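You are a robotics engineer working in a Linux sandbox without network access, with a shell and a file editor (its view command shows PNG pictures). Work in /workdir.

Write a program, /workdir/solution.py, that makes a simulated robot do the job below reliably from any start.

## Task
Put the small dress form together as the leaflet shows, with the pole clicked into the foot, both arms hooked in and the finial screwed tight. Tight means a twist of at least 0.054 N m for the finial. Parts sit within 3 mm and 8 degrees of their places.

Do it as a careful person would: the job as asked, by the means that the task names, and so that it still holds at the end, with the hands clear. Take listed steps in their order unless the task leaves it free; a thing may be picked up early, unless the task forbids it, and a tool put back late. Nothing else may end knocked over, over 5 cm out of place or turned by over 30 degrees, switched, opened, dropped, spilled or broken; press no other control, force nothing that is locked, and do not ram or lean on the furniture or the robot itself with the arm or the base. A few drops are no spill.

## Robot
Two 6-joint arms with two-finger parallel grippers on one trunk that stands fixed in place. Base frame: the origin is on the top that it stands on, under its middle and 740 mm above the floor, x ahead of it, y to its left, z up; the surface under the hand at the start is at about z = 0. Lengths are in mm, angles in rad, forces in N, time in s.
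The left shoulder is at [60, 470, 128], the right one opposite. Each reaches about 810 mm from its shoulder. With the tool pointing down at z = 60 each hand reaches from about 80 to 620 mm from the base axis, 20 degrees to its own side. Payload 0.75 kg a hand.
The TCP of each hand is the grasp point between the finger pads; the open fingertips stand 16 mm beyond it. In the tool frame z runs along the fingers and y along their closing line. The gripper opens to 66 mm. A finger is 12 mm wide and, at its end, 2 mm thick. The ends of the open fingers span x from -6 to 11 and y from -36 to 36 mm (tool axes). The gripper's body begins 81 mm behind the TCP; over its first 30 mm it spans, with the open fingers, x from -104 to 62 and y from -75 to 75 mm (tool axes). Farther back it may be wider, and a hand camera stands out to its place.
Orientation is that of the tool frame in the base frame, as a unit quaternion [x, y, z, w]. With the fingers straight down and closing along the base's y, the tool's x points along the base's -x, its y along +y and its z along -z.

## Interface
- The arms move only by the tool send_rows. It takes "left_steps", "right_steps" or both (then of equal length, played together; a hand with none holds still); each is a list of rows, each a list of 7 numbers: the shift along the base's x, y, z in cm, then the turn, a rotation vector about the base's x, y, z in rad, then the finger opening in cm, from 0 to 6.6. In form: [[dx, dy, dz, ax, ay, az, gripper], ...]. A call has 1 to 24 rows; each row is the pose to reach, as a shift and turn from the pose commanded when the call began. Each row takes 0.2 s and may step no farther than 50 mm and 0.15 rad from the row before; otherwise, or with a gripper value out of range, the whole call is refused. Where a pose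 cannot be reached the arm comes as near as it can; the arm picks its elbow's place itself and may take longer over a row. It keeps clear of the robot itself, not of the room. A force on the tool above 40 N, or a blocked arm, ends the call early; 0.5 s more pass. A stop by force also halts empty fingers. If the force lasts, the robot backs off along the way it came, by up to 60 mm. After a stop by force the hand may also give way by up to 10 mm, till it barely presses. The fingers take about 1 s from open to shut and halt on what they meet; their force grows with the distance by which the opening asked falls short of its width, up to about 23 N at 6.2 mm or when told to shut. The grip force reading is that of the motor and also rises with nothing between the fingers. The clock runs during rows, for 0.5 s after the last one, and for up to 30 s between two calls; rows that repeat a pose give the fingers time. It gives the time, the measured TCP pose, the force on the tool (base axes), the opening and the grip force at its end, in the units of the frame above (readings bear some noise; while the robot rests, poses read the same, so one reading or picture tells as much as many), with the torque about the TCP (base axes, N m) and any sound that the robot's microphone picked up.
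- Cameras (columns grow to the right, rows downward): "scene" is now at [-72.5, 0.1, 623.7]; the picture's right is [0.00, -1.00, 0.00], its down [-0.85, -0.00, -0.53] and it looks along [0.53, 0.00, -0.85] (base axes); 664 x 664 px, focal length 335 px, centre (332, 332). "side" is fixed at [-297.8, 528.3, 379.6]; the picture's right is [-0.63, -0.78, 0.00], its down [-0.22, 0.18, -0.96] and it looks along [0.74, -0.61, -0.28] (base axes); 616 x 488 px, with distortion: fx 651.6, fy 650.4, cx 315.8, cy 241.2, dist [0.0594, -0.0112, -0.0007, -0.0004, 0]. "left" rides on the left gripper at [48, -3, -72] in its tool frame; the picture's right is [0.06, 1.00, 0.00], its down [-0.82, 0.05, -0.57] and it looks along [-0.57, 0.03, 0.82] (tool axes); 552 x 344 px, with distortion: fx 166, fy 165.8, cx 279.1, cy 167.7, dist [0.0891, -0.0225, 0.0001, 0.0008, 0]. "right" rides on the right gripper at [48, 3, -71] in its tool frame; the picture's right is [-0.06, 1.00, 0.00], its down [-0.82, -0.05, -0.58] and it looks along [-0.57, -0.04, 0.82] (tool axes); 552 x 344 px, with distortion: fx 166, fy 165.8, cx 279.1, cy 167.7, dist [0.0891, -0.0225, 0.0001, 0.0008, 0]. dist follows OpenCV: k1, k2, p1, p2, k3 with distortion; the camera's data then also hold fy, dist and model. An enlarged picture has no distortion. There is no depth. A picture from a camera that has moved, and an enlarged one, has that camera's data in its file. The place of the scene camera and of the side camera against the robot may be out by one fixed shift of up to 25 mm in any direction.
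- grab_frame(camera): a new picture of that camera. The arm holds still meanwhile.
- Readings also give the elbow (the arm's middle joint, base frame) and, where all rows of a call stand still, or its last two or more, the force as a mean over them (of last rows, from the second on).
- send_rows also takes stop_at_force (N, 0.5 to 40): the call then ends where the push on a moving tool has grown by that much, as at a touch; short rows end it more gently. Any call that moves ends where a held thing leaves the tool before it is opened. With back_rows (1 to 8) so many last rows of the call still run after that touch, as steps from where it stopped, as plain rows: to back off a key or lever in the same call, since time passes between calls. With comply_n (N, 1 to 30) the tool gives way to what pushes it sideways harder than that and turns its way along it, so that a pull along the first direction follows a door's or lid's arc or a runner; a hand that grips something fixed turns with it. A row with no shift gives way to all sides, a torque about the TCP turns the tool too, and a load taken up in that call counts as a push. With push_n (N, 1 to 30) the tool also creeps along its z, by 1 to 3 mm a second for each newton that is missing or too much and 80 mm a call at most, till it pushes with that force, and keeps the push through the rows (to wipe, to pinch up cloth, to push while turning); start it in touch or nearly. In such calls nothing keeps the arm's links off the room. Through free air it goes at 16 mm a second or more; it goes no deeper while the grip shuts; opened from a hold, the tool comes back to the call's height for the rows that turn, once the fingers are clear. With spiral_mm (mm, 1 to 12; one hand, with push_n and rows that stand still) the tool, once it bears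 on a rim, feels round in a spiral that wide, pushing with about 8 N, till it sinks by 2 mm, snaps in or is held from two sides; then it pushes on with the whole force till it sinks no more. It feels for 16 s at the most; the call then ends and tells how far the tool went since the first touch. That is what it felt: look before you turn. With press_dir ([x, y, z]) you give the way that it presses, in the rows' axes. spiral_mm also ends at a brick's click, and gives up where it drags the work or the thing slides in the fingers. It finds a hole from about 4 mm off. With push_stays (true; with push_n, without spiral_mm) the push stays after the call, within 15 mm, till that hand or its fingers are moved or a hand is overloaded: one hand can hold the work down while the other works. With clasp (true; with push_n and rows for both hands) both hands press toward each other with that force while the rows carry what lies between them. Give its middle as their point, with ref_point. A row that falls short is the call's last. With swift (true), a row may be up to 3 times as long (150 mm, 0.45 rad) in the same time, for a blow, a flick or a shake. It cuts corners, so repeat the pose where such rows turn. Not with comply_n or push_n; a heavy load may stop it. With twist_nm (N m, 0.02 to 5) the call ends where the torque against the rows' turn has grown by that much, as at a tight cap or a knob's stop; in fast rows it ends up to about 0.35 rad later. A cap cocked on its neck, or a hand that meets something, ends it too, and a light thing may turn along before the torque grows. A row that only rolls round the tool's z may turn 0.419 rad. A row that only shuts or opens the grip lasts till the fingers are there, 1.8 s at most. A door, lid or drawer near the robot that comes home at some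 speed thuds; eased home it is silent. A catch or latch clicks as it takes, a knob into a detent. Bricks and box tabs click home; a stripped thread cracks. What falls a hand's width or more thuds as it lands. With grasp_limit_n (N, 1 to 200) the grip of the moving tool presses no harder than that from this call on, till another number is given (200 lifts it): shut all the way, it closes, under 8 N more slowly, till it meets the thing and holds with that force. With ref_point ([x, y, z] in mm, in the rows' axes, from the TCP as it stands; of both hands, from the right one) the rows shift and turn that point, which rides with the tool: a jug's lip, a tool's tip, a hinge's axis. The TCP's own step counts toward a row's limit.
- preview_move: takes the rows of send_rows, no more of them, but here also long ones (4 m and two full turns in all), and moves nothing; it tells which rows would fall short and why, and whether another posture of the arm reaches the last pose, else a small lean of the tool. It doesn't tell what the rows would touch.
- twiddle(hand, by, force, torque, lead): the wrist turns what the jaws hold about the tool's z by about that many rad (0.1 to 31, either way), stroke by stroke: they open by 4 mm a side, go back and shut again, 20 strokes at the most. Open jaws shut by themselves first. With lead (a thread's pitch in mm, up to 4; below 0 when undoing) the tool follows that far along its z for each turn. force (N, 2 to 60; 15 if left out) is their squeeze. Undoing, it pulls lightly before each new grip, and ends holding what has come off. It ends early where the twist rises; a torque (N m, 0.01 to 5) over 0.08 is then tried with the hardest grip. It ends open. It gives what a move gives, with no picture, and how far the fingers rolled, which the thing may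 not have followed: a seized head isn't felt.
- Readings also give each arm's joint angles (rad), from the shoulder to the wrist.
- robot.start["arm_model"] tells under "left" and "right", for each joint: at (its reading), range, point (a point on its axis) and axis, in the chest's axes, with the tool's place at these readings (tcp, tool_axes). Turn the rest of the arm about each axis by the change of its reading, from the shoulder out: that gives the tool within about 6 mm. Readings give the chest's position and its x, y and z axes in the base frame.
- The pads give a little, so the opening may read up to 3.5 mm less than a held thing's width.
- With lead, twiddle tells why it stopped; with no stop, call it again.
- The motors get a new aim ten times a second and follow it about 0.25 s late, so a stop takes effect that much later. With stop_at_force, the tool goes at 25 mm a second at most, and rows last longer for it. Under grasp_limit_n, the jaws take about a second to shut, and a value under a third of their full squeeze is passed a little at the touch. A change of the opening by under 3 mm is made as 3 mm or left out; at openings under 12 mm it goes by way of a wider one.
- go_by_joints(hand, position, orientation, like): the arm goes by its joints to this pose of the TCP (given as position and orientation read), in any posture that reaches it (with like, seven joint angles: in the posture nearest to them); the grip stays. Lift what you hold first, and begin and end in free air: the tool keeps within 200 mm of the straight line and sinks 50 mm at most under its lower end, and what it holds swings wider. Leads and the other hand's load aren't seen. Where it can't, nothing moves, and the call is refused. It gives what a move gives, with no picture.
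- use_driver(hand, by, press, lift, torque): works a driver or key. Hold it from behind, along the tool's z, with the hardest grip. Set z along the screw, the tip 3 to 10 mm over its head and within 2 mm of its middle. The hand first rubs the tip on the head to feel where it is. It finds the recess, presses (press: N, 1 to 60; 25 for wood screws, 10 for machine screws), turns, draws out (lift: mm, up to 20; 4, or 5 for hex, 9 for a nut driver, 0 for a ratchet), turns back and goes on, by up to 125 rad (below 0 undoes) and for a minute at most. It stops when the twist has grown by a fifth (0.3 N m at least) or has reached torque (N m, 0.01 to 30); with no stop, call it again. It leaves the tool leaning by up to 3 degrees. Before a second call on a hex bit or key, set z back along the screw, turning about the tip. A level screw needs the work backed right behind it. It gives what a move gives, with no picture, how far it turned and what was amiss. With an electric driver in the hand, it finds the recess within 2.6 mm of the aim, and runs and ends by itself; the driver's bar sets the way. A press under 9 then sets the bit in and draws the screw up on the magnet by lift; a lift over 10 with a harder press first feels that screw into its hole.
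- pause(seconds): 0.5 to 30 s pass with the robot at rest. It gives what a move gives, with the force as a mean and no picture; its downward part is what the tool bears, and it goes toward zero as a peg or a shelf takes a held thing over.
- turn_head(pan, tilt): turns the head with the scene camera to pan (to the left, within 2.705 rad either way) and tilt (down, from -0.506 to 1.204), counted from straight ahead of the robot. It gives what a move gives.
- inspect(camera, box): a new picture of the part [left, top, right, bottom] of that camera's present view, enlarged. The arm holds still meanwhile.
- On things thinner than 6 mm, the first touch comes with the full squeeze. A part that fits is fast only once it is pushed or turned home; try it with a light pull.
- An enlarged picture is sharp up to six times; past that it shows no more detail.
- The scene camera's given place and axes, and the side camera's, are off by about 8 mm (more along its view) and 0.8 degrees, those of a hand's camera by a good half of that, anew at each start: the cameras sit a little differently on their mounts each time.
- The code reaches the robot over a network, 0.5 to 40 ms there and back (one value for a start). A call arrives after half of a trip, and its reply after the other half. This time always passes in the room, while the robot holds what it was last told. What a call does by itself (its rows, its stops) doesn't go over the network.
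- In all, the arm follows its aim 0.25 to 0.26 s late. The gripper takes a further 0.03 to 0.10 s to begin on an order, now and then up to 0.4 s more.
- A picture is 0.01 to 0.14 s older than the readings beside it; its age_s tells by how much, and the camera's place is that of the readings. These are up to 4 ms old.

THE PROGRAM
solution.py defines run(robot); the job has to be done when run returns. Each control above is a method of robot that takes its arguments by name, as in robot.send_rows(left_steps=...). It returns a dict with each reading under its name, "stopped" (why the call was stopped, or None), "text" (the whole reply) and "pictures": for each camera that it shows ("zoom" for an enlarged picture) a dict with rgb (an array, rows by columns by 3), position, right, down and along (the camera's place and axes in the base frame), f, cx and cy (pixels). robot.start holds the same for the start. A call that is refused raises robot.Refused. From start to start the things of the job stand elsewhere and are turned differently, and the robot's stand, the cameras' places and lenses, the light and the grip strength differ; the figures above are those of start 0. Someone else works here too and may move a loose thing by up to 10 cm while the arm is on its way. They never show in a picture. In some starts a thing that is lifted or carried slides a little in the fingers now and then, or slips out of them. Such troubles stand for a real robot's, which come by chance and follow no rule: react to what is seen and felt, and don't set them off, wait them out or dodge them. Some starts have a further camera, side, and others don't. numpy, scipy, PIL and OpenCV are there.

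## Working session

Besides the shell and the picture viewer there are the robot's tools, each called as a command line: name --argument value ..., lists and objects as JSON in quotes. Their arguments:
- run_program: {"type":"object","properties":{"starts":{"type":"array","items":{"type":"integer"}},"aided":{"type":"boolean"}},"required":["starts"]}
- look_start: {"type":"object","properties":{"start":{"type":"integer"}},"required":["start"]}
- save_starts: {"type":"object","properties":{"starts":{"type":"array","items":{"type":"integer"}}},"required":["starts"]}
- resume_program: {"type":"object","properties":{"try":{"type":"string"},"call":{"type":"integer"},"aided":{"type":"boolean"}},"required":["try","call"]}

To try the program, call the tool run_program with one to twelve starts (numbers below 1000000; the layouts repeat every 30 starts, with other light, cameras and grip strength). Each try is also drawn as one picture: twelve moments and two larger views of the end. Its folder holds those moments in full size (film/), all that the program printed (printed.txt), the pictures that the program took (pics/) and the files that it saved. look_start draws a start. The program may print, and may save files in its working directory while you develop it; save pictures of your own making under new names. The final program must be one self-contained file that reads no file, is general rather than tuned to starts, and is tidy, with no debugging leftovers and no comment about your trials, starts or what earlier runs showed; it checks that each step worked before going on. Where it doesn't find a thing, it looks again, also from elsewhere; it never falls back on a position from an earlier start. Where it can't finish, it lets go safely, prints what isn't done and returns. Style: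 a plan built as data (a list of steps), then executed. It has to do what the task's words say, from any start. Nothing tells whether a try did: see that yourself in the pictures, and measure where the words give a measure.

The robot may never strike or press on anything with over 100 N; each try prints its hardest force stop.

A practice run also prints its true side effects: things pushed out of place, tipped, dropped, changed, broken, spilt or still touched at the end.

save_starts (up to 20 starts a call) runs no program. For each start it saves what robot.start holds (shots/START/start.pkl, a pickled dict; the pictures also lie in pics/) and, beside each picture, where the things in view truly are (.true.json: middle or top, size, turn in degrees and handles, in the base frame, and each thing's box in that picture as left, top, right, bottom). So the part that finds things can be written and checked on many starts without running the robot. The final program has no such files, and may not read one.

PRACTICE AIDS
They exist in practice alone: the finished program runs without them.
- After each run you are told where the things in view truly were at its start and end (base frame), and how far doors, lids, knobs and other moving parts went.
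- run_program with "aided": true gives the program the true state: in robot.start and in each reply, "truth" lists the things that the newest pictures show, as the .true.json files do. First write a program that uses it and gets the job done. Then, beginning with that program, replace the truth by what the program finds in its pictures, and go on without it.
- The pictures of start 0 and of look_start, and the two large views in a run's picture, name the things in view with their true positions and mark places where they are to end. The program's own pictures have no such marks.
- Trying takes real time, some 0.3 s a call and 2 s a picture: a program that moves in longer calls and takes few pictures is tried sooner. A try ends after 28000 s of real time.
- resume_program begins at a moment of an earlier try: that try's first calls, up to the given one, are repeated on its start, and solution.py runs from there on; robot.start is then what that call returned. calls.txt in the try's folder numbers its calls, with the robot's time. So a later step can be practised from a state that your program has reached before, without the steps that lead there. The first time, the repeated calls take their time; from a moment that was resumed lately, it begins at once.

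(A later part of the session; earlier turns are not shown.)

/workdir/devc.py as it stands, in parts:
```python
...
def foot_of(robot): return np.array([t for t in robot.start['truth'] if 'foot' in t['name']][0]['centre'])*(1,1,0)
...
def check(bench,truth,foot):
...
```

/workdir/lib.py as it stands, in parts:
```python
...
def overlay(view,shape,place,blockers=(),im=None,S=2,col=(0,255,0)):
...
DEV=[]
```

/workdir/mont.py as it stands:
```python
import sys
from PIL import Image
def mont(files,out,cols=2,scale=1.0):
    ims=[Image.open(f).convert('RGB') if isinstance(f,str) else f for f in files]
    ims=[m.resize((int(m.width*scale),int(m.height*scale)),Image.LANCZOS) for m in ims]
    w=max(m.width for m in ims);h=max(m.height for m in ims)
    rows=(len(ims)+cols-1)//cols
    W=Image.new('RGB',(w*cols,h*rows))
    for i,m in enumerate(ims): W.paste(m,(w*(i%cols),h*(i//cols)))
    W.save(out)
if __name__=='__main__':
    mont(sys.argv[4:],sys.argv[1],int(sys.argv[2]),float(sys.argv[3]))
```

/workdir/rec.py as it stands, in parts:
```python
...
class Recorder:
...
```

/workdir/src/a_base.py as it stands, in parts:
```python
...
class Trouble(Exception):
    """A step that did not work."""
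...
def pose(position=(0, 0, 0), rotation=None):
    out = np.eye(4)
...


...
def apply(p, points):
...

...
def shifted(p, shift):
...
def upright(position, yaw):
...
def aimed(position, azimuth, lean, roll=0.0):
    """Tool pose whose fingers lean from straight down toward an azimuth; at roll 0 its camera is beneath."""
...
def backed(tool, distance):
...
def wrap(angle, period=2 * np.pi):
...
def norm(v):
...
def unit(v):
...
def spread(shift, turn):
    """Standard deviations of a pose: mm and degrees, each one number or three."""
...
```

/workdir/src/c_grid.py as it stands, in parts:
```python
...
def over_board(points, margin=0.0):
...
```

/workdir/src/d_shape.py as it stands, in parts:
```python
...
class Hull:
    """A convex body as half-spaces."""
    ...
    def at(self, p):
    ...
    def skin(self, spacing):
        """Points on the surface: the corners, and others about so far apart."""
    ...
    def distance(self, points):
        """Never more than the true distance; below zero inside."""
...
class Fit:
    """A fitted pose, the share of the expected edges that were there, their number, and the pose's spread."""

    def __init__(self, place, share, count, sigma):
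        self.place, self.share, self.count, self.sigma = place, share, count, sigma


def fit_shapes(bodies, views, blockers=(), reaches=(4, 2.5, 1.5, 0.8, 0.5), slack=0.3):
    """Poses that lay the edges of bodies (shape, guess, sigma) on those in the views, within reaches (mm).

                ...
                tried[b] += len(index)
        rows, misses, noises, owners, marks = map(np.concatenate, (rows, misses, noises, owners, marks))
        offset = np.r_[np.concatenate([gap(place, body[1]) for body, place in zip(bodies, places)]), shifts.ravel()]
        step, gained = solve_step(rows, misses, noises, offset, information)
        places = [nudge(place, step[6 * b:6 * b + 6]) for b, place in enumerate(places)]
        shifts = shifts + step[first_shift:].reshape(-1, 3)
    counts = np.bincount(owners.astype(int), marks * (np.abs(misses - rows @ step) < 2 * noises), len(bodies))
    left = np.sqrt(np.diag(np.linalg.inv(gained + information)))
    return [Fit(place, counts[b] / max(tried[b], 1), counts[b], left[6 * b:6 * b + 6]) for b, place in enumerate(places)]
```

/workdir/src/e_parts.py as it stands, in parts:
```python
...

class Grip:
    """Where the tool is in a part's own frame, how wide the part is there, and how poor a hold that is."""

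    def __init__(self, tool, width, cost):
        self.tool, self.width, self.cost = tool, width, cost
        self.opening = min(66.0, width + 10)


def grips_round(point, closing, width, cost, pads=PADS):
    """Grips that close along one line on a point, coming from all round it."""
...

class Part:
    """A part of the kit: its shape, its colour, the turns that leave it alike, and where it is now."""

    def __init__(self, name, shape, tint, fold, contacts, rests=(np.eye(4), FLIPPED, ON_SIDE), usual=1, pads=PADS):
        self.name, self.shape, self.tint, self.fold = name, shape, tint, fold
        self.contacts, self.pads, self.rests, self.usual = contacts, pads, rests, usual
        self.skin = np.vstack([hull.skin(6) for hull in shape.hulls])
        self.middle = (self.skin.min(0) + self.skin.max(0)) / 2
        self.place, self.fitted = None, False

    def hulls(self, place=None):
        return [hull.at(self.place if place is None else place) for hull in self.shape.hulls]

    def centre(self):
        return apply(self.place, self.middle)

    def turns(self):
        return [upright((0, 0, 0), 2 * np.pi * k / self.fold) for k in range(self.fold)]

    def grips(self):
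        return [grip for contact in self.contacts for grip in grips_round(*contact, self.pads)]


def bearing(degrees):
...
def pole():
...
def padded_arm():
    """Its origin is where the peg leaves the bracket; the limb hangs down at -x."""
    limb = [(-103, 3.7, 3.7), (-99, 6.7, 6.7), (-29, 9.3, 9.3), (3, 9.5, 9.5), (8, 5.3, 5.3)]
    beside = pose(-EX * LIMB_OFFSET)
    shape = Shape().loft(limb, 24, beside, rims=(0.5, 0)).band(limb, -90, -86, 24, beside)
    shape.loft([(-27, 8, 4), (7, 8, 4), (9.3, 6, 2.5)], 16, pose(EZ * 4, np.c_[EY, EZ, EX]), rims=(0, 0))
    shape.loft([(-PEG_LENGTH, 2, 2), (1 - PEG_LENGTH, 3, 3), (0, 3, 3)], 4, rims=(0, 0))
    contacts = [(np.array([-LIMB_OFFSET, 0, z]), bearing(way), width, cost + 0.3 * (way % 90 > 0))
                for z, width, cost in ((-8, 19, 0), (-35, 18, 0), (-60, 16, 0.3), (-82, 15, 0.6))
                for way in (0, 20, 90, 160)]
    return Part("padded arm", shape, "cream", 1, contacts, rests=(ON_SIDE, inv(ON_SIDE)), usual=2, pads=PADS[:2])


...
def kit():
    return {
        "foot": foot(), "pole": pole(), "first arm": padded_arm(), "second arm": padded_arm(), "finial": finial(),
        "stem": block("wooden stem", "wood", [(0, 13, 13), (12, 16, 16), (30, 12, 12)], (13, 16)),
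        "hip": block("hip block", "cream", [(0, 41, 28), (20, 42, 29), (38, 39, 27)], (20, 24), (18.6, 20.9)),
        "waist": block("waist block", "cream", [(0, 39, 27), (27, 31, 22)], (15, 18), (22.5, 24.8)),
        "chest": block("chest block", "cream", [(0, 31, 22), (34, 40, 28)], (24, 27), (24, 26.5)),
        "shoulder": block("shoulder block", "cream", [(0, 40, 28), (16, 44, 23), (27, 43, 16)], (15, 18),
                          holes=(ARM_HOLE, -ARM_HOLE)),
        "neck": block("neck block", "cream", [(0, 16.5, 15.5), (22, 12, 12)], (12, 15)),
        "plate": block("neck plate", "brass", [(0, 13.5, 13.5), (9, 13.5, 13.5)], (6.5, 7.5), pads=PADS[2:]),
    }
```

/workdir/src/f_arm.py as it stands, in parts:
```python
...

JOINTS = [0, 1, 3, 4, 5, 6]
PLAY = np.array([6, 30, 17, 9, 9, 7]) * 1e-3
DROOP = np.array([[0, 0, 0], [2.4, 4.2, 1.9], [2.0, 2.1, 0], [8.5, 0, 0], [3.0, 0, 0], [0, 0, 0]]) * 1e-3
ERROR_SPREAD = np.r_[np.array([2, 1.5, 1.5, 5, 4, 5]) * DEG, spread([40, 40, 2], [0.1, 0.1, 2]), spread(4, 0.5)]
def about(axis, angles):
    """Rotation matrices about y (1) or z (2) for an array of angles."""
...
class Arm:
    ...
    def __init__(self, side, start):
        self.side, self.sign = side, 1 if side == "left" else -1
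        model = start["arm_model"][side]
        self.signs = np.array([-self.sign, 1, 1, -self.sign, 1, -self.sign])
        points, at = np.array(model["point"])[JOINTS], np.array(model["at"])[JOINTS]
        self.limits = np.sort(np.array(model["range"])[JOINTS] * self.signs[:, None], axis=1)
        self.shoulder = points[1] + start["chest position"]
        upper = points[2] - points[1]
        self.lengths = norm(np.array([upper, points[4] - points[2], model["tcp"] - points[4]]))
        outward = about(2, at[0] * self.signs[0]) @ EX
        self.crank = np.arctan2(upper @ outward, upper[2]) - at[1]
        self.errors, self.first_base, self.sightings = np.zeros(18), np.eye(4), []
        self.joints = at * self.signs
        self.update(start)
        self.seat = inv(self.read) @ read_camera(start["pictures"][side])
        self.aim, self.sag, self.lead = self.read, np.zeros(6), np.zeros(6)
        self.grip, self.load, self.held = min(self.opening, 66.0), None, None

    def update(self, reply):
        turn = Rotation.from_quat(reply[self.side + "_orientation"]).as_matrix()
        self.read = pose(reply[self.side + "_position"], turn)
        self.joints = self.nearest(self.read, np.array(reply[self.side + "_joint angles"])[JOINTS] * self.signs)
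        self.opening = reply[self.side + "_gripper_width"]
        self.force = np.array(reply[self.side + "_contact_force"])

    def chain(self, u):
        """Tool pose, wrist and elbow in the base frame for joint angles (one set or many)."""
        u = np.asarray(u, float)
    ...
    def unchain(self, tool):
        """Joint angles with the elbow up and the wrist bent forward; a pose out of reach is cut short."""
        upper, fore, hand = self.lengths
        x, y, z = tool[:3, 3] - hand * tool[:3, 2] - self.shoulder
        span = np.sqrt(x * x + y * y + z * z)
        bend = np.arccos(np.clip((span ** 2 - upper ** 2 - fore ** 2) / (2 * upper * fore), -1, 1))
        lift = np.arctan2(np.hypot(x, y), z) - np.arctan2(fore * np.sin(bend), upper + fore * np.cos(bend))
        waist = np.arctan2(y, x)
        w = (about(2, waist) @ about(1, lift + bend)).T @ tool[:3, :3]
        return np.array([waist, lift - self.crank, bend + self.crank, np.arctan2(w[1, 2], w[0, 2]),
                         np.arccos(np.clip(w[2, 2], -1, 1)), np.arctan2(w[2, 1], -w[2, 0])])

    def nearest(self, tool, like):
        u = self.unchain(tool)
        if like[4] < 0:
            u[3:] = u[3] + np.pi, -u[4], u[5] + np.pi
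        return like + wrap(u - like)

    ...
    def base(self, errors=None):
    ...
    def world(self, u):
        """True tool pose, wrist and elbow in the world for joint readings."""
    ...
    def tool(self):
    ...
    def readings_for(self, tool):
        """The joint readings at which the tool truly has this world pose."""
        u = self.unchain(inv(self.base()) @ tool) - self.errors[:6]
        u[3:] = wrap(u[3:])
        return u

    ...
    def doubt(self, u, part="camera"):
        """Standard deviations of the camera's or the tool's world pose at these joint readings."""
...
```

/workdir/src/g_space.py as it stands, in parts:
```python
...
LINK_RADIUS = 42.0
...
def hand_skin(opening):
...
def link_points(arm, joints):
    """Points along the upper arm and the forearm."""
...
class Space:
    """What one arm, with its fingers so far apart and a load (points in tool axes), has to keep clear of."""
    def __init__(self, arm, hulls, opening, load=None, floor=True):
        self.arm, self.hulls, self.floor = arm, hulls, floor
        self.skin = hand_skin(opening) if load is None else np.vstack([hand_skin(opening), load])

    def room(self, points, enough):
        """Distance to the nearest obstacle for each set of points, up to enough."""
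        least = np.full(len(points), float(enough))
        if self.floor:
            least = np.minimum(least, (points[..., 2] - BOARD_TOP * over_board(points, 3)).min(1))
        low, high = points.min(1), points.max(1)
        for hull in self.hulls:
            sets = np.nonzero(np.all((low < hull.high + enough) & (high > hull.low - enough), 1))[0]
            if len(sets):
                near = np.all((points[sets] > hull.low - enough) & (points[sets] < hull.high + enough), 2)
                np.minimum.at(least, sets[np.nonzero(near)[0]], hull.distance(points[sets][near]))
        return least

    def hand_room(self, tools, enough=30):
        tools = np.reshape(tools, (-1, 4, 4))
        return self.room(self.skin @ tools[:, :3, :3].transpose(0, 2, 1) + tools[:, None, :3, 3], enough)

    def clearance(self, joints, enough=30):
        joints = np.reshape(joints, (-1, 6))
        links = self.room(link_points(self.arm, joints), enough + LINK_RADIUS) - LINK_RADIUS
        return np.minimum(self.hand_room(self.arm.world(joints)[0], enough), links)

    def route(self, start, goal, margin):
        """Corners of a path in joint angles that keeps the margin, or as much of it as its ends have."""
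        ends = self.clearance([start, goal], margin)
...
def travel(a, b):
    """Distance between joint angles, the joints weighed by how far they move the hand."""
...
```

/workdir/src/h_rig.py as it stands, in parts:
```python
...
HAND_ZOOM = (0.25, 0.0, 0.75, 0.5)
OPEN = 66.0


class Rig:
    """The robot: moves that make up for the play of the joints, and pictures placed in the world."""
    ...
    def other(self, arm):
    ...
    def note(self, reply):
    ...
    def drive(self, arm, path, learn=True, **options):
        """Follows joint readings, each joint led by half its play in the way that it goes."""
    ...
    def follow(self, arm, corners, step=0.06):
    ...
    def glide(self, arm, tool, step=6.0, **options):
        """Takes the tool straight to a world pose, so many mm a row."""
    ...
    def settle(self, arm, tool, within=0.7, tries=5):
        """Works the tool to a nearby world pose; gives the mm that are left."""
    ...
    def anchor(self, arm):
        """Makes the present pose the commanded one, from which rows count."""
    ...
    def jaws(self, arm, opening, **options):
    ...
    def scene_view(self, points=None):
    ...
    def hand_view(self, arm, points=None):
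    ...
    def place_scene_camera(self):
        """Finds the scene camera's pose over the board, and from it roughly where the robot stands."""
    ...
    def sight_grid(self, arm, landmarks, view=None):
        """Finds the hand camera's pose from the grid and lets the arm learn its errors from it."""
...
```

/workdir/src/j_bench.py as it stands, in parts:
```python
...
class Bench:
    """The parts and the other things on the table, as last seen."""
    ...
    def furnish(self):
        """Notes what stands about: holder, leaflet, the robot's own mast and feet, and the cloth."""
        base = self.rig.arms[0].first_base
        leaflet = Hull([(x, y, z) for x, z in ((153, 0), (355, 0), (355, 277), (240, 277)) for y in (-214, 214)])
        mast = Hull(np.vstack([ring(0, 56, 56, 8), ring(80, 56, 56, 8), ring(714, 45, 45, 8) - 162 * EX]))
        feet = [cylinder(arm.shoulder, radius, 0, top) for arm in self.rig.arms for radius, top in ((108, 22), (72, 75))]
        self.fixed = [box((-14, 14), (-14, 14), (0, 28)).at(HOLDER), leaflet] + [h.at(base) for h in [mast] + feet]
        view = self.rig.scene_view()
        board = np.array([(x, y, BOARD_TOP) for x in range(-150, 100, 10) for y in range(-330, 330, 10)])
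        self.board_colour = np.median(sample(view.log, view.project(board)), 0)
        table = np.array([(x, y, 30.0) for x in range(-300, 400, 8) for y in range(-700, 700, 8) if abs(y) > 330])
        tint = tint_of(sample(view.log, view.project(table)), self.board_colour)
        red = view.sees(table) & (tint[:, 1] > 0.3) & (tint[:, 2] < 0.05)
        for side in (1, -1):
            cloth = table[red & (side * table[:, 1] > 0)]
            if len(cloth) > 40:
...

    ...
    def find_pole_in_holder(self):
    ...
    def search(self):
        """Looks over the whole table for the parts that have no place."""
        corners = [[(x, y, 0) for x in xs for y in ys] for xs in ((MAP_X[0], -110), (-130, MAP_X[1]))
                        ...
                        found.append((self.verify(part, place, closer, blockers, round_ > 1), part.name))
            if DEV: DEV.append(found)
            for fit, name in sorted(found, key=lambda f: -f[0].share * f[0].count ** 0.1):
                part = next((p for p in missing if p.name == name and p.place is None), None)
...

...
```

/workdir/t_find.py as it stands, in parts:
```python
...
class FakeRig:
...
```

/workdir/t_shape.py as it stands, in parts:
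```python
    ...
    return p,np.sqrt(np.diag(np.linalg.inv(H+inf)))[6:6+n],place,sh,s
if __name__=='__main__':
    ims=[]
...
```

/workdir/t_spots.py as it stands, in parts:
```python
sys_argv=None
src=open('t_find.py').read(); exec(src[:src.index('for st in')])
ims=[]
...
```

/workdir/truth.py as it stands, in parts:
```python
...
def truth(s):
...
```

```bash
cd /workdir
python3 - <<'EOF'
s=open('src/j_bench.py').read()
s=s.replace("if DEV: DEV.append(found)\n","if DEV: DEV.append(found)  # DEV\n")
open('src/j_bench.py','w').write(s)

s=open('src/f_arm.py').read()
a=s.index("        upper, fore, hand = self.lengths"); b=s.index("    def nearest")
s=s[:a]+'''        upper, fore, hand = self.lengths
        x, y, z = np.moveaxis(tool[..., :3, 3] - hand * tool[..., :3, 2] - self.shoulder, -1, 0)
        bend = np.arccos(np.clip((x * x + y * y + z * z - upper ** 2 - fore ** 2) / (2 * upper * fore), -1, 1))
        lift = np.arctan2(np.hypot(x, y), z) - np.arctan2(fore * np.sin(bend), upper + fore * np.cos(bend))
        waist = np.arctan2(y, x)
        w = np.swapaxes(about(2, waist) @ about(1, lift + bend), -1, -2) @ tool[..., :3, :3]
        return np.stack([waist, lift - self.crank, bend + self.crank, np.arctan2(w[..., 1, 2], w[..., 0, 2]),
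                         np.arccos(np.clip(w[..., 2, 2], -1, 1)), np.arctan2(w[..., 2, 1], -w[..., 2, 0])], -1)

'''+s[b:]
s=s.replace("        u[3:] = wrap(u[3:])\n","        u[..., 3:] = wrap(u[..., 3:])\n")
s=s.replace('"""The joint readings at which the tool truly has this world pose."""','"""The joint readings at which the tool truly has this world pose (one or many)."""')
open('src/f_arm.py','w').write(s)

s=open('src/e_parts.py').read()
a=s.index("class Grip:"); b=s.index("class Part:")
s=s[:a]+'''def grips_round(point, closing, width, cost, pads):
    """Grips that close along one line on a point, from all round it: tool pose, width, and how poor they are."""
    across = unit(np.cross(closing, EZ if abs(closing[2]) < 0.9 else EX))
    for angle in np.arange(0, 360, 5) * DEG:
        along = rot(closing * angle) @ np.cross(closing, across)
        for side in (closing, -closing):
            frame = pose(point, np.c_[np.cross(side, along), side, along])
            for rank, (x, z) in enumerate(pads):
                yield frame @ pose((-x, 0, -z)), width, cost + 0.4 * rank


'''+s[b:]
s=s.replace('''    def grips(self):
        return [grip for contact in self.contacts for grip in grips_round(*contact, self.pads)]
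''','''    def grips(self):
        """Tool poses in the part's own frame, the widths there, and how poor each hold is."""
        return map(np.array, zip(*(grip for contact in self.contacts for grip in grips_round(*contact, self.pads))))
''')
s=s.replace('''                for way in (0, 20, 90, 160)]
''','''                for way in (0, 20, 90, 160)]
    contacts.append((np.array([-12.0, 0, 3.5]), EX, 43.0, 0.5))
''')
open('src/e_parts.py','w').write(s)

s=open('src/g_space.py').read()
s=s.replace('''        self.skin = hand_skin(opening) if load is None else np.vstack([hand_skin(opening), load])

    def room(self, points, enough):
        """Distance to the nearest obstacle for each set of points, up to enough."""
        least = np.full(len(points), float(enough))
        if self.floor:
            least = np.minimum(least, (points[..., 2] - BOARD_TOP * over_board(points, 3)).min(1))
        low, high = points.min(1), points.max(1)
        for hull in self.hulls:
            sets = np.nonzero(np.all((low < hull.high + enough) & (high > hull.low - enough), 1))[0]
            if len(sets):
                near = np.all((points[sets] > hull.low - enough) & (points[sets] < hull.high + enough), 2)
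                np.minimum.at(least, sets[np.nonzero(near)[0]], hull.distance(points[sets][near]))
        return least

    def hand_room(self, tools, enough=30):
        tools = np.reshape(tools, (-1, 4, 4))
        return self.room(self.skin @ tools[:, :3, :3].transpose(0, 2, 1) + tools[:, None, :3, 3], enough)

    def clearance(self, joints, enough=30):
        joints = np.reshape(joints, (-1, 6))
        links = self.room(link_points(self.arm, joints), enough + LINK_RADIUS) - LINK_RADIUS
        return''','''        self.skin = hand_skin(opening) if load is None else np.vstack([hand_skin(opening), load])
        self.padding = np.clip(-0.05 * self.skin[:, 2], 0, 5)

    def room(self, points, radii, enough):
        """Distance to the nearest obstacle for each set of balls, up to enough."""
        least, reach = np.full(len(points), float(enough)), enough + radii.max()
        if self.floor:
            least = np.minimum(least, (points[..., 2] - radii - BOARD_TOP * over_board(points, 3)).min(1))
        low, high = points.min(1) - reach, points.max(1) + reach
        for hull in self.hulls:
            sets = np.nonzero(np.all((low < hull.high) & (high > hull.low), 1))[0]
            if len(sets):
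                near = np.all((points[sets] > hull.low - reach) & (points[sets] < hull.high + reach), 2)
                which, ball = np.nonzero(near)
                np.minimum.at(least, sets[which], hull.distance(points[sets][near]) - radii[ball])
        return least

    def hand_room(self, tools, enough=30):
        tools = np.reshape(tools, (-1, 4, 4))
        return self.room(self.skin @ tools[:, :3, :3].transpose(0, 2, 1) + tools[:, None, :3, 3], self.padding, enough)

    def clearance(self, joints, enough=30):
        joints = np.reshape(joints, (-1, 6))
        points = link_points(self.arm, joints)
        links = self.room(points, np.full(points.shape[1], LINK_RADIUS), enough)
        return''')
open('src/g_space.py','w').write(s)

s=open('src/d_shape.py').read()
s=s.replace('''    """A fitted pose, the share of the expected edges that were there, their number, and the pose's spread."""

    def __init__(self, place, share, count, sigma):
        self.place, self.share, self.count, self.sigma = place, share, count, sigma
''','''    """A fitted pose, the share of the expected edges that were there, their number, and the pose's spread.

    Shifts tells for each view by how much things seem moved in it.
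    """

    def __init__(self, place, share, count, sigma, shifts):
        self.place, self.share, self.count, self.sigma, self.shifts = place, share, count, sigma, shifts
''')
s=s.replace('''    return [Fit(place, counts[b] / max(tried[b], 1), counts[b], left[6 * b:6 * b + 6]) for b, place in enumerate(places)]''','''    return [Fit(place, counts[b] / max(tried[b], 1), counts[b], left[6 * b:6 * b + 6], shifts)
            for b, place in enumerate(places)]''')
open('src/d_shape.py','w').write(s)
EOF
cat > src/k_plan.py <<'EOF'
# ---------------------------------------------------------------- choosing grips

STANDOFF = 50.0


def opening_for(width):
    return min(OPEN, width + 12)


class Stop:
    """A pose of a part that a hand comes to along its fingers, and that the part enters or leaves straight up."""

    def __init__(self, place, rise, kind):
        self.place, self.rise, self.kind = place, rise, kind

    def empty_way(self, grips, count):
        tools = (self.place @ grips)[..., None, :, :]
        return tools @ np.array([pose(-EZ * back) for back in np.linspace(STANDOFF, 0, count)])

    def loaded_way(self, grips, count):
        tools = (self.place @ grips)[..., None, :, :]
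        return np.array([pose(EZ * height) for height in np.linspace(0, self.rise, count)]) @ tools


class Leg:
    """One carry: an arm takes a part with a grip and brings it to a stop."""

    def __init__(self, arm, grip, width, stop):
        self.arm, self.grip, self.width, self.stop = arm, grip, width, stop


def strain(arm, tools):
    """How awkward each run of tool poses is for an arm; infinite where it cannot follow them."""
    joints = arm.readings_for(tools)
    freedom = arm.freedom(joints).min(-1)
    smooth = np.abs(np.diff(joints, axis=-2)).max((-1, -2)) < 0.9
    return np.where(smooth & (freedom > 0.08), 4 * np.maximum(0, 0.55 - freedom), np.inf)


def poor_sight(tools):
    """Hands see a joint best from the side and with their camera beneath."""
    lean = np.arccos(np.clip(-tools[..., 2, 2], -1, 1))
    return 1.5 * (tools[..., 2, 0] > 0) + ((lean - 48 * DEG) / (20 * DEG)) ** 2 + np.abs(tools[..., 0, 2])


class Planner:
    """Finds how a part gets from where it is to a goal: directly, by way of the board, or from hand to hand."""

    def __init__(self, bench, part, goals, failed=()):
        self.bench, self.part, self.goals, self.arms = bench, part, goals, bench.rig.arms
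        self.grips, self.widths, self.costs = part.grips()
        for grip in failed:
            self.costs = self.costs + 2 * (np.abs(self.grips[:, :3, 2] - grip[:3, 2]).max(1) < 0.2)
        self.hulls, self.rooms, self.fits = bench.hulls([part]), {}, {}
        self.start = Stop(part.place, 45.0, "lying")

    def effort(self, arm, stop, index):
        """The cost of each of these grips at a stop, obstacles aside."""
        grips = self.grips[index]
        tools = np.concatenate([stop.empty_way(grips, 2), stop.loaded_way(grips, 3)[:, 1:]], 1)
        cost = strain(arm, tools)
        if stop.kind == "goal":
            return cost + self.costs[index] + stop.cost + poor_sight(tools[:, 1])
        return np.where((tools[:, 1, 2, 2] < -0.45) | (stop.kind == "air"), cost, np.inf)

    def suits(self, k):
        """Whether the hand can come to a grip and close without fouling the part itself."""
        if k not in self.fits:
            hulls, width = self.part.shape.hulls, self.widths[k]
            way = Stop(np.eye(4), 0, "air").empty_way(self.grips[k], 6)
            self.fits[k] = (Space(None, hulls, width + 4, floor=False).hand_room(way[-1], 2).min() > 0
                            and Space(None, hulls, opening_for(width), floor=False).hand_room(way, 2).min() > 1)
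        return self.fits[k]

    def tightness(self, arm, stop, k):
        """The cost of the obstacles near a grip at a stop; infinite where the arm would touch them."""
        if (arm, stop, k) not in self.rooms:
            grip, width, room = self.grips[k], self.widths[k], -1
            ways = ((opening_for(width), stop.empty_way(grip, 1 + 4)[::-1]),
                    (width, stop.loaded_way(grip, 2 + int(stop.rise / 20))))
            if Space(arm, self.hulls, ways[0][0]).hand_room(ways[0][1][0], 1)[0] > 0.5 and self.suits(k):
                room = min(Space(arm, self.hulls, opening).clearance(arm.readings_for(way), 8).min()
                           for opening, way in ways)
            self.rooms[arm, stop, k] = 5 / (room + 0.5) if room > 0.5 else np.inf
        return self.rooms[arm, stop, k]

    def ranked(self, stop_lists, among=None, wanted=8):
        """The best (cost, arm, grip, stops) that work at all stops of one of the lists."""
        options = []
        for arm, stops in product(self.arms, stop_lists):
            index = np.arange(len(self.grips)) if among is None else np.array([k for _, a, k, _ in among if a is arm], int)
            cost = np.zeros(len(index))
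            for stop in stops:
                if len(index):
                    cost = cost + self.effort(arm, stop, index)
                    index, cost = index[np.isfinite(cost)], cost[np.isfinite(cost)]
            options += [(c, arm, k, stops) for c, k in zip(cost, index)]
        best = []
        for cost, arm, k, stops in sorted(options, key=lambda option: option[0])[:2500]:
            if len(best) >= wanted and cost > best[wanted // 8][0] - 0.6 * len(stops):
                break
            for stop in stops:
                cost += self.tightness(arm, stop, k) if np.isfinite(cost) else 0
            if np.isfinite(cost):
                best = sorted(best + [(cost, arm, k, stops)], key=lambda option: option[0])
        return best

    def leg(self, option):
        _, arm, k, stops = option
        return Leg(arm, self.grips[k], self.widths[k], stops[-1])

    def legs(self):
        direct = self.ranked([(self.start, goal) for goal in self.goals])
        if direct:
            return [self.leg(direct[0])]
        raise Trouble(f"no grip brings the {self.part.name} to its place")
EOF
cat > t_plan.py <<'EOF'
src=open('t_find.py').read(); exec(src[:src.index('ims=[]')])
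from truth import truth
def world_of(st):
    """bench from truth"""
    T=truth(st); foot=np.array([t for t in T if 'foot' in t['name']][0]['centre'])*(1,1,0)
    rig=FakeRig('runs/015_start7')
    for a in rig.arms: a.first_base=pose(-foot); a.joints=a.readings_for(aimed(np.array((230,a.sign*400,330))-foot,0,0))
    b=Bench(rig); b.furnish(); b.fixed=b.fixed[:7]
    for k,p in b.parts.items():
        if 'arm' in k:
            p.place=upright((0,0,0),0)@pose((-112,-50,18.7),np.c_[-EX,-EZ,-EY]) if k=='first arm' else pose((98,50,18.7),np.c_[EX,-EZ,EY]); continue
        t=[t for t in T if p.name in t['name']]
        if not t: p.place=None; continue
        t=t[0]; p.place=upright(np.array(t['centre'])-foot,t['yaw']*DEG)@pose(-p.middle)
    return b
def desc(l,part):
    out=''
    for T in (part.place@l.grip,l.stop.place@l.grip):
        d=T[:3,2]; out+=' az%4.0f ln%3.0f %s'%(np.arctan2(d[1],d[0])/DEG,np.arccos(-d[2])/DEG,'^' if T[2,0]>0 else '_')
    return l.arm.side[0]+out+' '+l.stop.kind+' at %s'%l.grip[:3,3].round().astype(int)
if __name__=='__main__':
  for st in map(int,sys.argv[1:]):
    b=world_of(st); P=b.parts; print('start',st,-b.rig.arms[0].first_base[:2,3]); z=54
    for k in ('pole','stem','hip','waist','chest','shoulder','first arm','second arm','neck','plate'):
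        p=P[k]; t=time.time()
        if p.place is None: z+=p.height; continue
        if k=='pole': goals=[Stop(upright((0,0,26),np.pi/2)@u,45,'goal') for u in p.turns()]
        elif 'arm' in k: goals=[Stop(upright((0,s*31,z),-s*np.pi/2),25,'goal') for s in (1,-1) if not(k=='second arm' and P['first arm'].place[1,3]*s>0)]
        else: goals=[Stop(upright((0,0,z),np.pi/2)@u,262-z,'goal') for u in p.turns()]; z+=p.height
        for g in goals: g.cost=0
        pl=Planner(b,p,goals)
        try: L=pl.legs(); print('  %-10s %.1fs'%(k,time.time()-t),' | '.join(desc(l,p) for l in L)); p.place=L[-1].stop.place
        except Trouble as e: print('  %-10s %.1fs'%(k,time.time()-t),'NONE'); p.place=goals[0].place
EOF
python3 t_plan.py 0 1 2 3
```

```text
start 0 [380. -40.]
  pole       0.2s l az -90 ln 45 _ az -90 ln 45 _ goal at [  0   0 105]
  stem       0.4s r az -42 ln 55 _ az  90 ln 55 _ goal at [-7  0 25]
  hip        0.1s l az  -6 ln 55 _ az -90 ln 55 _ goal at [-1  0 25]
  waist      0.1s r az   7 ln 55 _ az  90 ln 55 _ goal at [ 1  0 23]
  chest      0.1s r az   7 ln 55 _ az  90 ln 55 _ goal at [ 1  0 29]
  shoulder   0.1s l az -36 ln 55 _ az -90 ln 55 _ goal at [-1  0 23]
  first arm  0.7s NONE
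  second arm 0.1s NONE
  neck       0.1s r az 145 ln 45 _ az  90 ln 45 _ goal at [ 5  0 25]
  plate      0.5s l az  32 ln 50 _ az -90 ln 50 _ goal at [ 6  0 20]
start 1 [380. -40.]
  pole       0.2s l az -90 ln 45 _ az -90 ln 45 _ goal at [  0   0 105]
  stem       0.4s r az -57 ln 55 _ az  90 ln 55 _ goal at [ 0  7 25]
  hip        0.1s l az 135 ln 45 ^ az -90 ln 45 ^ goal at [-13   0  29]
  waist      0.1s r az -11 ln 50 _ az  90 ln 50 _ goal at [ 5  0 26]
  chest      0.1s r az-149 ln 45 ^ az  90 ln 45 ^ goal at [ 5  0 24]
  shoulder   0.1s l az  47 ln 50 _ az -90 ln 50 _ goal at [-5  0 26]
  first arm  0.7s NONE
  second arm 0.1s NONE
  neck       0.2s r az 163 ln 40 _ az  90 ln 40 _ goal at [-4  0 26]
  plate      0.4s l az -15 ln 55 _ az -90 ln 55 _ goal at [ 0 -7 20]
start 2 [380. -40.]
  pole       0.2s l az -90 ln 45 _ az -90 ln 45 _ goal at [  0   0 105]
  stem       0.4s r az  -5 ln 55 _ az  90 ln 55 _ goal at [ 7  0 25]
  hip        0.1s l az   8 ln 55 _ az -90 ln 55 _ goal at [ 1  0 25]
  waist      0.1s r az  63 ln 45 _ az  90 ln 45 _ goal at [-4  0 27]
  chest      0.1s r az  87 ln 50 _ az  90 ln 50 _ goal at [-1  0 29]
  shoulder   0.1s l az  49 ln 50 _ az -90 ln 50 _ goal at [ 5  0 26]
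  first arm  0.7s NONE
  second arm 0.1s NONE
  neck       0.1s r az 126 ln 50 _ az  90 ln 50 _ goal at [-6  0 25]
  plate      0.2s l az -76 ln 45 _ az -60 ln 45 _ goal at [ 2 -4 21]
start 3 [230.  10.]
  pole       0.2s l az   0 ln 45 _ az  -0 ln 45 _ goal at [  0   0 105]
  stem       0.5s r az  30 ln 55 _ az 120 ln 55 _ goal at [ 4 -6 25]
  hip        0.3s l az  41 ln 55 _ az -90 ln 55 _ goal at [-1  0 25]
  waist      0.1s r az -14 ln 40 _ az  90 ln 40 _ goal at [-3  0 27]
  chest      0.1s r az 148 ln 40 _ az  90 ln 40 _ goal at [ 0  0 29]
  shoulder   0.1s l az -92 ln 40 _ az -90 ln 40 _ goal at [ 3  0 27]
  first arm  0.7s NONE
  second arm 0.2s NONE
  neck       0.1s l az-151 ln 45 _ az -90 ln 45 _ goal at [ 5  0 25]
  plate      0.7s l az -25 ln 55 _ az-120 ln 55 _ goal at [-6  4 20]
```

```bash
cd /workdir; python3 - <<'EOF'
s=open('src/f_arm.py').read()
s=s.replace('''        self.joints = at * self.signs
        self.update(start)
''','''        self.joints, self.load, self.held = at * self.signs, None, None
        self.update(start)
''').replace("self.grip, self.load, self.held = min(self.opening, 66.0), None, None","self.grip = min(self.opening, OPEN)")
s=s.replace('''        self.force = np.array(reply[self.side + "_contact_force"])
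''','''        self.force = np.array(reply[self.side + "_contact_force"])
        if self.load:
            self.load.place = self.tool() @ self.held
''').replace("JOINTS = [0, 1, 3, 4, 5, 6]\n","JOINTS = [0, 1, 3, 4, 5, 6]\nOPEN = 66.0\n")
open('src/f_arm.py','w').write(s)
s=open('src/h_rig.py').read()
s=s.replace("OPEN = 66.0\n","")
open('src/h_rig.py','w').write(s)
EOF
cat > src/l_work.py <<'EOF'
# ---------------------------------------------------------------- basic skills

class Moved(Trouble):
    """A part is not where it was thought to be."""


class Worker:
    """Getting ready, getting about, and taking and letting go of parts."""

    def __init__(self, robot):
        self.rig = Rig(robot)
        self.bench = Bench(self.rig)
        self.parts, self.arms = self.bench.parts, self.rig.arms
        self.homes = {arm: arm.readings_for(aimed((230, arm.sign * 400, 330), 0, 0)) for arm in self.arms}

    def space(self, arm):
        load = apply(arm.held, arm.load.skin) if arm.load else None
        opening = arm.opening if arm.load else max(arm.opening, arm.grip)
        return Space(arm, self.bench.hulls([arm.load], [self.rig.other(arm)]), opening, load)

    def go(self, arm, joints, margin=18):
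        self.rig.follow(arm, self.space(arm).route(arm.joints, joints, margin))

    def park(self, *arms):
        for arm in arms:
            if travel(arm.joints, self.homes[arm]) > 0.1:
                self.go(arm, self.homes[arm])

    def clear_view(self):
        """Takes both hands up and out of the way, and finds the board."""
        for arm in self.arms:
            self.rig.follow(arm, [arm.joints, arm.joints - 0.25 * np.eye(6)[1], self.homes[arm]])
            self.rig.anchor(arm)
        self.rig.note(self.rig.robot.turn_head(pan=0.0, tilt=1.0))
        self.rig.place_scene_camera()
        self.bench.furnish()

    def survey(self):
        self.bench.find_pole_in_holder()
        self.bench.search()

    def calibrate(self, arm):
        """Shows the hand camera the grid from postures that differ as much as they can."""
        spots = [(x, arm.sign * y, BOARD_TOP) for x in (-90, -20, 50) for y in (60, 150, 240)]
        stances = [(way, lean, roll) for way in range(0, 360, 45) for lean in (0, 35) for roll in (0, 60, -60)]
        tools = np.array([backed(aimed(spot, *np.multiply(stance, DEG)), 175) for spot in spots for stance in stances])
        joints = arm.readings_for(tools)
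        joints = joints[(arm.freedom(joints) > 0.3) & (np.abs(joints[:, [3, 5]]).max(1) < 2)]
        joints = joints[self.space(arm).clearance(joints, 45) >= 45]
        landmarks = [part for part in self.parts.values() if part.place is not None]
        tried = []
        while len(arm.sightings) < 7 and len(tried) < 12:
            if arm.sightings:
                score = np.min([norm((joints - done) * (2, 2, 2, 1, 1.5, 0.6)) for done in tried], 0)
            else:
                tool = arm.world(joints)[0]
                score = -100 * tool[:, 2, 2] - norm(tool[:, :2, 3] - (-40, arm.sign * 150))
                score -= sum((200 * (travel(joints, done) < 0.3) for done in tried), 0)
            tried.append(joints[np.argmax(score)])
            self.go(arm, tried[-1], 40 if len(arm.sightings) < 3 else 25)
            ok = self.rig.sight_grid(arm, landmarks)
            log("sight", arm.side, ok, arm.doubt(self.homes[arm], "tool")[:3])  # DEV
        if len(arm.sightings) < 4:
            raise Trouble(f"the {arm.side} hand camera does not find the grid")
        self.park(arm)

    def views(self, arm, points, scene=True):
        """Enlarged pictures of some points from a hand and from the head, and how far each camera may be off."""
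        views = [self.rig.hand_view(arm, points)] + [self.rig.scene_view(points) for _ in range(scene)]
        return views, np.array([1.2, 0.2])[:len(views)]

    def spot(self, arm, part, scene):
        """Fits a part that the hand is about to take; gives its pose as that hand sees it."""
        points = apply(part.place, part.skin)
        views, slack = self.views(arm, np.vstack([points - 8, points + 8]), scene)
        sigma = spread([2, 2, 1], [2, 2, 4]) if scene else spread([1, 1, 0.3], 1)
        fit = fit_shapes([(part.shape, part.place, sigma)], views, self.bench.blockers(part), slack=slack)[0]
        log("spot", part.name, round(fit.share, 2), gap(fit.place, part.place) / spread(1, 1), fit.shifts[0])  # DEV
        show(views, [(part, fit)], self.bench.blockers(part))  # DEV
        if fit.share < 0.45:
            raise Moved(f"the {part.name} is not where it was")
        part.place = fit.place
        return shifted(fit.place, fit.shifts[0])

    def take(self, part, leg):
        arm, rig = leg.arm, self.rig
        arm.grip = opening_for(leg.width)
        self.go(arm, arm.readings_for(backed(part.place @ leg.grip, STANDOFF)))
        tool = self.spot(arm, part, True) @ leg.grip
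        rig.settle(arm, backed(tool, STANDOFF), 2.0, 2)
        rig.glide(arm, backed(tool, 22))
        rig.settle(arm, backed(tool, 22), 1.5, 2)
        rig.glide(arm, tool, 4)
        seen = self.spot(arm, part, False)
        left = rig.settle(arm, seen @ leg.grip, 1.2, 3)
        held = inv(arm.tool()) @ seen
        opening = rig.jaws(arm, 0)
        log("take", part.name, "left", round(left, 1), "opening", opening, leg.width)  # DEV
        if not leg.width - 6 < opening < leg.width + 4:
            raise Moved(f"the fingers did not get the {part.name}")
        off_centre = apply(held, apply(leg.grip, np.zeros(3)))[1]
        arm.load, arm.held = part, shifted(held, -EY * off_centre)
        rig.glide(arm, shifted(arm.tool(), 45 * EZ), 5)
        self.regard(arm)

    def regard(self, arm, base=None, near=None):
        """Measures how the hand holds its load and, near some points, where the base for it stands."""
        part = arm.load
        points = apply(part.place, part.skin)
        views, slack = self.views(arm, points if near is None else near)
        things = [(part, spread(2.5, 3))] + [(base, spread([2, 2, 0.5], [0.5, 0.5, 1.5]))] * bool(base)
        blockers = self.bench.blockers(part, base)
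        fits = fit_shapes([(thing.shape, thing.place, sigma) for thing, sigma in things], views, blockers, slack=slack)
        for (thing, _), fit in zip(things, fits):  # DEV
            log("regard", thing.name, round(fit.share, 2), gap(fit.place, thing.place) / spread(1, 1), fit.sigma / spread(1, 1), fit.shifts[0])  # DEV
        show(views, [(t, f) for (t, _), f in zip(things, fits)], blockers)  # DEV
        if fits[0].share < 0.35:
            raise Moved(f"the {part.name} is not in the hand as it was")
        part.place, arm.held = fits[0].place, inv(arm.tool()) @ fits[0].place
        if base:
            base.place = fits[1].place

    def let_go(self, arm, width):
        arm.load = None
        self.rig.jaws(arm, opening_for(width))
        self.rig.glide(arm, backed(arm.tool(), STANDOFF), 5)
EOF
cat >> lib.py <<'EOF'
T0=time.process_time()
def log(*a): print('%4.0f'%(time.process_time()-T0),*[np.round(x,1).tolist() if isinstance(x,np.ndarray) else round(float(x),2) if isinstance(x,float) else x for x in a],flush=True)
NSHOW=[0]
def show(views,fits,blockers):
    ims=[]
    for k,v in enumerate(views):
        im=None
        for (p,f),col in zip(fits,((0,255,0),(255,0,255),(0,255,255))): im=overlay(v,p.shape,shifted(f.place,f.shifts[k]),blockers,im,1,col)
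        ims.append(Image.fromarray(im))
    NSHOW[0]+=1; mont(ims,'fit%03d.jpg'%NSHOW[0],len(ims),1)
    print('     [fit%03d]'%NSHOW[0])
EOF
cat > exp6.py <<'EOF'
exec(open('/workdir/lib.py').read()); exec(open('/workdir/devc.py').read())
def run(robot):
    if not isinstance(robot,Replay): robot=Recorder(robot)
    w=Worker(robot); w.clear_view(); w.survey(); foot=foot_of(robot)
    log(check(w.bench,robot.start['truth'],foot))
    for a in w.arms: w.calibrate(a)
    save_state(w,'ready')
    P=w.parts; pole=P['pole']; ft=P['foot']
    goals=[Stop(ft.place@pose(17*EZ)@u,36,'goal') for u in pole.turns()]
    for g in goals: g.cost=0
    leg=Planner(w.bench,pole,goals).legs()[0]; arm=leg.arm
    w.take(pole,leg)
    seat=inv(ft.place)@leg.stop.place
    tgt=lambda h: shifted(ft.place@seat,h*EZ)@inv(arm.held)
    w.go(arm,arm.readings_for(tgt(45)))
    near=apply(ft.place,box((-25,25),(-25,25),(20,110)).corners)
    for h in (36,32,31):
        w.regard(arm,ft,near); log('settle',w.rig.settle(arm,tgt(h),.4,5),gap(tgt(h),arm.tool())/spread(1,1))
    w.regard(arm,ft,near); log(gap(tgt(31),arm.tool())/spread(1,1))
    save_state(w,'hover')
    for h in list(range(29,19,-2))+list(range(16,-25,-4)):
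        w.rig.drive(arm,[arm.readings_for(tgt(h))],learn=False)
        log(h,gap(arm.tool(),tgt(h))/spread(1,1),arm.force,[ (np.array(t['centre'])-foot).tolist()+[t['tilt']] for t in robot.last.get('truth',[]) if t['name'] in('square pole','dress form foot')])
    print(robot.last['text'])
    w.regard(arm,ft,near)
EOF
cat >> devc.py <<'EOF'
def save_state(w,name):
    """everything the worker knows, to go on from with resume_program"""
    r=w.rig.robot; w.rig.robot=None
    st=dict(arms=[{k:v for k,v in a.__dict__.items() if k!='load'} for a in w.arms],loads=[next((k for k,p in w.parts.items() if p is a.load),None) for a in w.arms],
      places={k:(p.place,p.fitted) for k,p in w.parts.items()},cam=w.rig.scene_camera,fixed=[h.corners for h in w.bench.fixed],colour=w.bench.board_colour,plain=w.rig.plain,
      homes=[w.homes[a] for a in w.arms],start={k:v for k,v in r.start.items()})
    w.rig.robot=r; pickle.dump(st,open(name+'.state','wb')); log('STATE',name,'call',r.n)
def load_state(robot,f,cls=None):
    st=pickle.load(open('/workdir/runs/'+f+'.state','rb')); robot.start=st['start']; w=(cls or Worker)(robot)
    for a,d,l,h in zip(w.arms,st['arms'],st['loads'],st['homes']): a.__dict__.update(d); a.load=w.parts.get(l); w.homes[a]=h
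    for k,p in w.parts.items(): p.place,p.fitted=st['places'][k]
    w.rig.scene_camera=st['cam']; w.bench.fixed=[Hull(c) for c in st['fixed']]; w.bench.board_colour=st['colour']; w.rig.plain=st['plain']
    return w
EOF
cp exp6.py solution.py
```

```text
(no output)
```

run_program --starts '[0]' --aided true

```text
start 0: the program ran to its end; ended at 196 s after 128 calls; force stops 0; side effects: form pole is still touched; picture: runs/016_start0/film.png
truly, at the start (base frame, mm): wooden stem middle [264.0, -187.0, 24.0], turned -42.0 degrees; hip block middle [299.0, 101.0, 28.0], turned -6.0 degrees; waist block middle [415.0, -185.0, 23.0], turned -173.0 degrees; chest block middle [374.0, -325.0, 26.0], turned -173.0 degrees; shoulder block middle [427.0, 264.0, 23.0], turned -36.0 degrees; neck block middle [147.0, -103.0, 11.0], turned -35.0 degrees; neck plate middle [258.0, 272.0, 14.0], turned -148.0 degrees; padded arm middle [280.0, -42.0, 17.0], turned 0.0 degrees; padded arm middle [466.0, -38.0, 17.0], turned -180.0 degrees; square pole middle [485.0, 95.0, 123.0], turned -90.0 degrees; finial middle [418.0, 115.0, 22.0], turned -101.0 degrees; dress form foot middle [380.0, -40.0, 32.0], turned -90.0 degrees; brown project board middle [470.0, -40.0, 19.0], turned -90.0 degrees; leaflet middle [634.0, -40.0, 142.0], turned -90.0 degrees
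truly, at the end (base frame, mm): wooden stem middle [264.0, -187.0, 24.0], turned -42.0 degrees; hip block middle [299.0, 101.0, 28.0], turned -6.0 degrees; waist block middle [415.0, -185.0, 23.0], turned -173.0 degrees; chest block middle [374.0, -325.0, 26.0], turned -173.0 degrees; shoulder block middle [427.0, 264.0, 23.0], turned -36.0 degrees; neck block middle [147.0, -103.0, 11.0], turned -35.0 degrees; neck plate middle [258.0, 272.0, 14.0], turned -148.0 degrees; padded arm middle [280.0, -42.0, 17.0], turned 0.0 degrees; padded arm middle [466.0, -38.0, 17.0], turned -180.0 degrees; square pole middle [382.0, -42.0, 139.0], turned -89.0 degrees; finial middle [418.0, 115.0, 22.0], turned -101.0 degrees; dress form foot middle [380.0, -40.0, 32.0], turned -90.0 degrees; brown project board middle [470.0, -40.0, 19.0], turned -90.0 degrees; leaflet middle [634.0, -40.0, 142.0], turned -90.0 degrees
0.2, -0.3, 0.1] [8.0, -7.2, 5.8] [[-1.0, 0.0, 167.0, 0], [0.0, 0.0, 32.0, 0]]
  32 23 [0.3, -0.1, 2.2, -0.6, -0.1, 0.0] [6.8, -10.0, 6.4] [[0.0, 1.0, 166.0, 0], [0.0, 0.0, 32.0, 0]]
  32 21 [0.4, -0.0, 4.2, -0.7, -0.2, 0.1] [11.5, -11.8, 9.0] [[0.0, 1.0, 166.0, 0], [0.0, 0.0, 32.0, 0]]
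  32 16 [0.5, -1.7, 9.1, -1.1, -0.8, 0.0] [9.5, -10.6, 9.7] [[0.0, -1.0, 166.0, 1], [0.0, 0.0, 32.0, 0]]
  32 12 [0.4, -2.6, 12.6, -1.4, -1.0, -0.1] [8.2, -10.1, 11.9] [[0.0, -2.0, 166.0, 1], [0.0, 0.0, 32.0, 0]]
  32 8 [0.4, -3.0, 16.6, -1.5, -1.2, -0.1] [5.3, -7.8, 10.1] [[0.0, -3.0, 166.0, 2], [0.0, 0.0, 32.0, 0]]
  32 4 [-0.1, -0.2, 12.8, -1.3, -0.7, 0.3] [3.4, -4.1, 7.2] [[0.0, 0.0, 158.0, 0], [0.0, 0.0, 32.0, 0]]
  32 0 [0.1, -0.4, 12.2, -1.3, -0.7, 0.5] [-0.4, 0.6, 6.6] [[0.0, 0.0, 154.0, 0], [0.0, 0.0, 32.0, 0]]
  32 -4 [-0.4, 0.3, 11.8, -1.0, -0.4, 0.1] [1.1, -1.7, 6.5] [[-1.0, 1.0, 149.0, 1], [0.0, 0.0, 32.0, 0]]
  32 -8 [0.1, -0.4, 10.1, -1.0, -0.4, 0.1] [3.3, -1.5, 5.3] [[0.0, 0.0, 144.0, 0], [0.0, 0.0, 32.0, 0]]
  32 -12 [0.3, -0.4, 10.1, -1.0, -0.5, 0.1] [3.4, -1.9, 7.1] [[0.0, 0.0, 140.0, 0], [0.0, 0.0, 32.0, 0]]
  32 -16 [0.6, -0.7, 13.7, -1.2, -0.7, 0.3] [1.6, 1.1, 9.9] [[0.0, 0.0, 139.0, 0], [0.0, 0.0, 32.0, 0]]
  32 -20 [1.4, -1.3, 17.4, -1.6, -0.8, 0.4] [6.5, -3.6, 13.3] [[1.0, -1.0, 139.0, 1], [0.0, 0.0, 32.0, 0]]
  32 -24 [1.7, -1.8, 21.1, -2.1, -1.0, 0.6] [5.2, -3.0, 14.8] [[2.0, -2.0, 139.0, 2], [0.0, 0.0, 32.0, 0]]
clock: 196.4
left_position: [371.8, -47.1, 118.1]
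left_orientation: [0.629, 0.694, -0.234, 0.263]
left_contact_force: [5.2, -3.0, 14.8]
left_torque: [0.33, 0.45, -0.38]
left_gripper_width: 8.6
left_finger_force: 23.0
left_joint angles: [0.915, 0.524, 0.0, 1.349, 0.559, 0.709, -0.885]
left_elbow: [183.0, 310.0, 357.9]
right_position: [226.5, -402.5, 330.3]
right_orientation: [0.002, 1.0, -0.001, -0.002]
right_contact_force: [1.9, 1.2, 1.5]
right_torque: [0.02, 0.02, 0.03]
right_gripper_width: 66.0
right_finger_force: 0.0
right_joint angles: [0.386, -0.522, 0.0, 1.709, -0.002, 1.958, 0.389]
right_elbow: [-31.0, -507.2, 418.0]
left joints allow a turn about the tool's z of: [2.094, -3.84]
chest position: [0.1, -0.1, 128.0]
chest axes: [[1.0, 0.0, 0.0002], [0.0, 1.0, 0.0], [-0.0002, 0.0, 1.0]]
head pan, tilt: [-0.002, 0.998]
  32 regard pole 0.89 [-3.8, 5.9, 0.2, 3.2, 2.3, 0.4] [0.3, 0.2, 2.5, 0.0, 0.1, 0.2] [-1.6, -0.4, 1.6]
  32 regard foot 0.93 [0.0, -0.0, -0.1, -0.0, 0.1, 0.4] [0.2, 0.2, 0.3, 0.0, 0.0, 0.1] [-1.6, -0.4, 1.6]
     [fit008]
```

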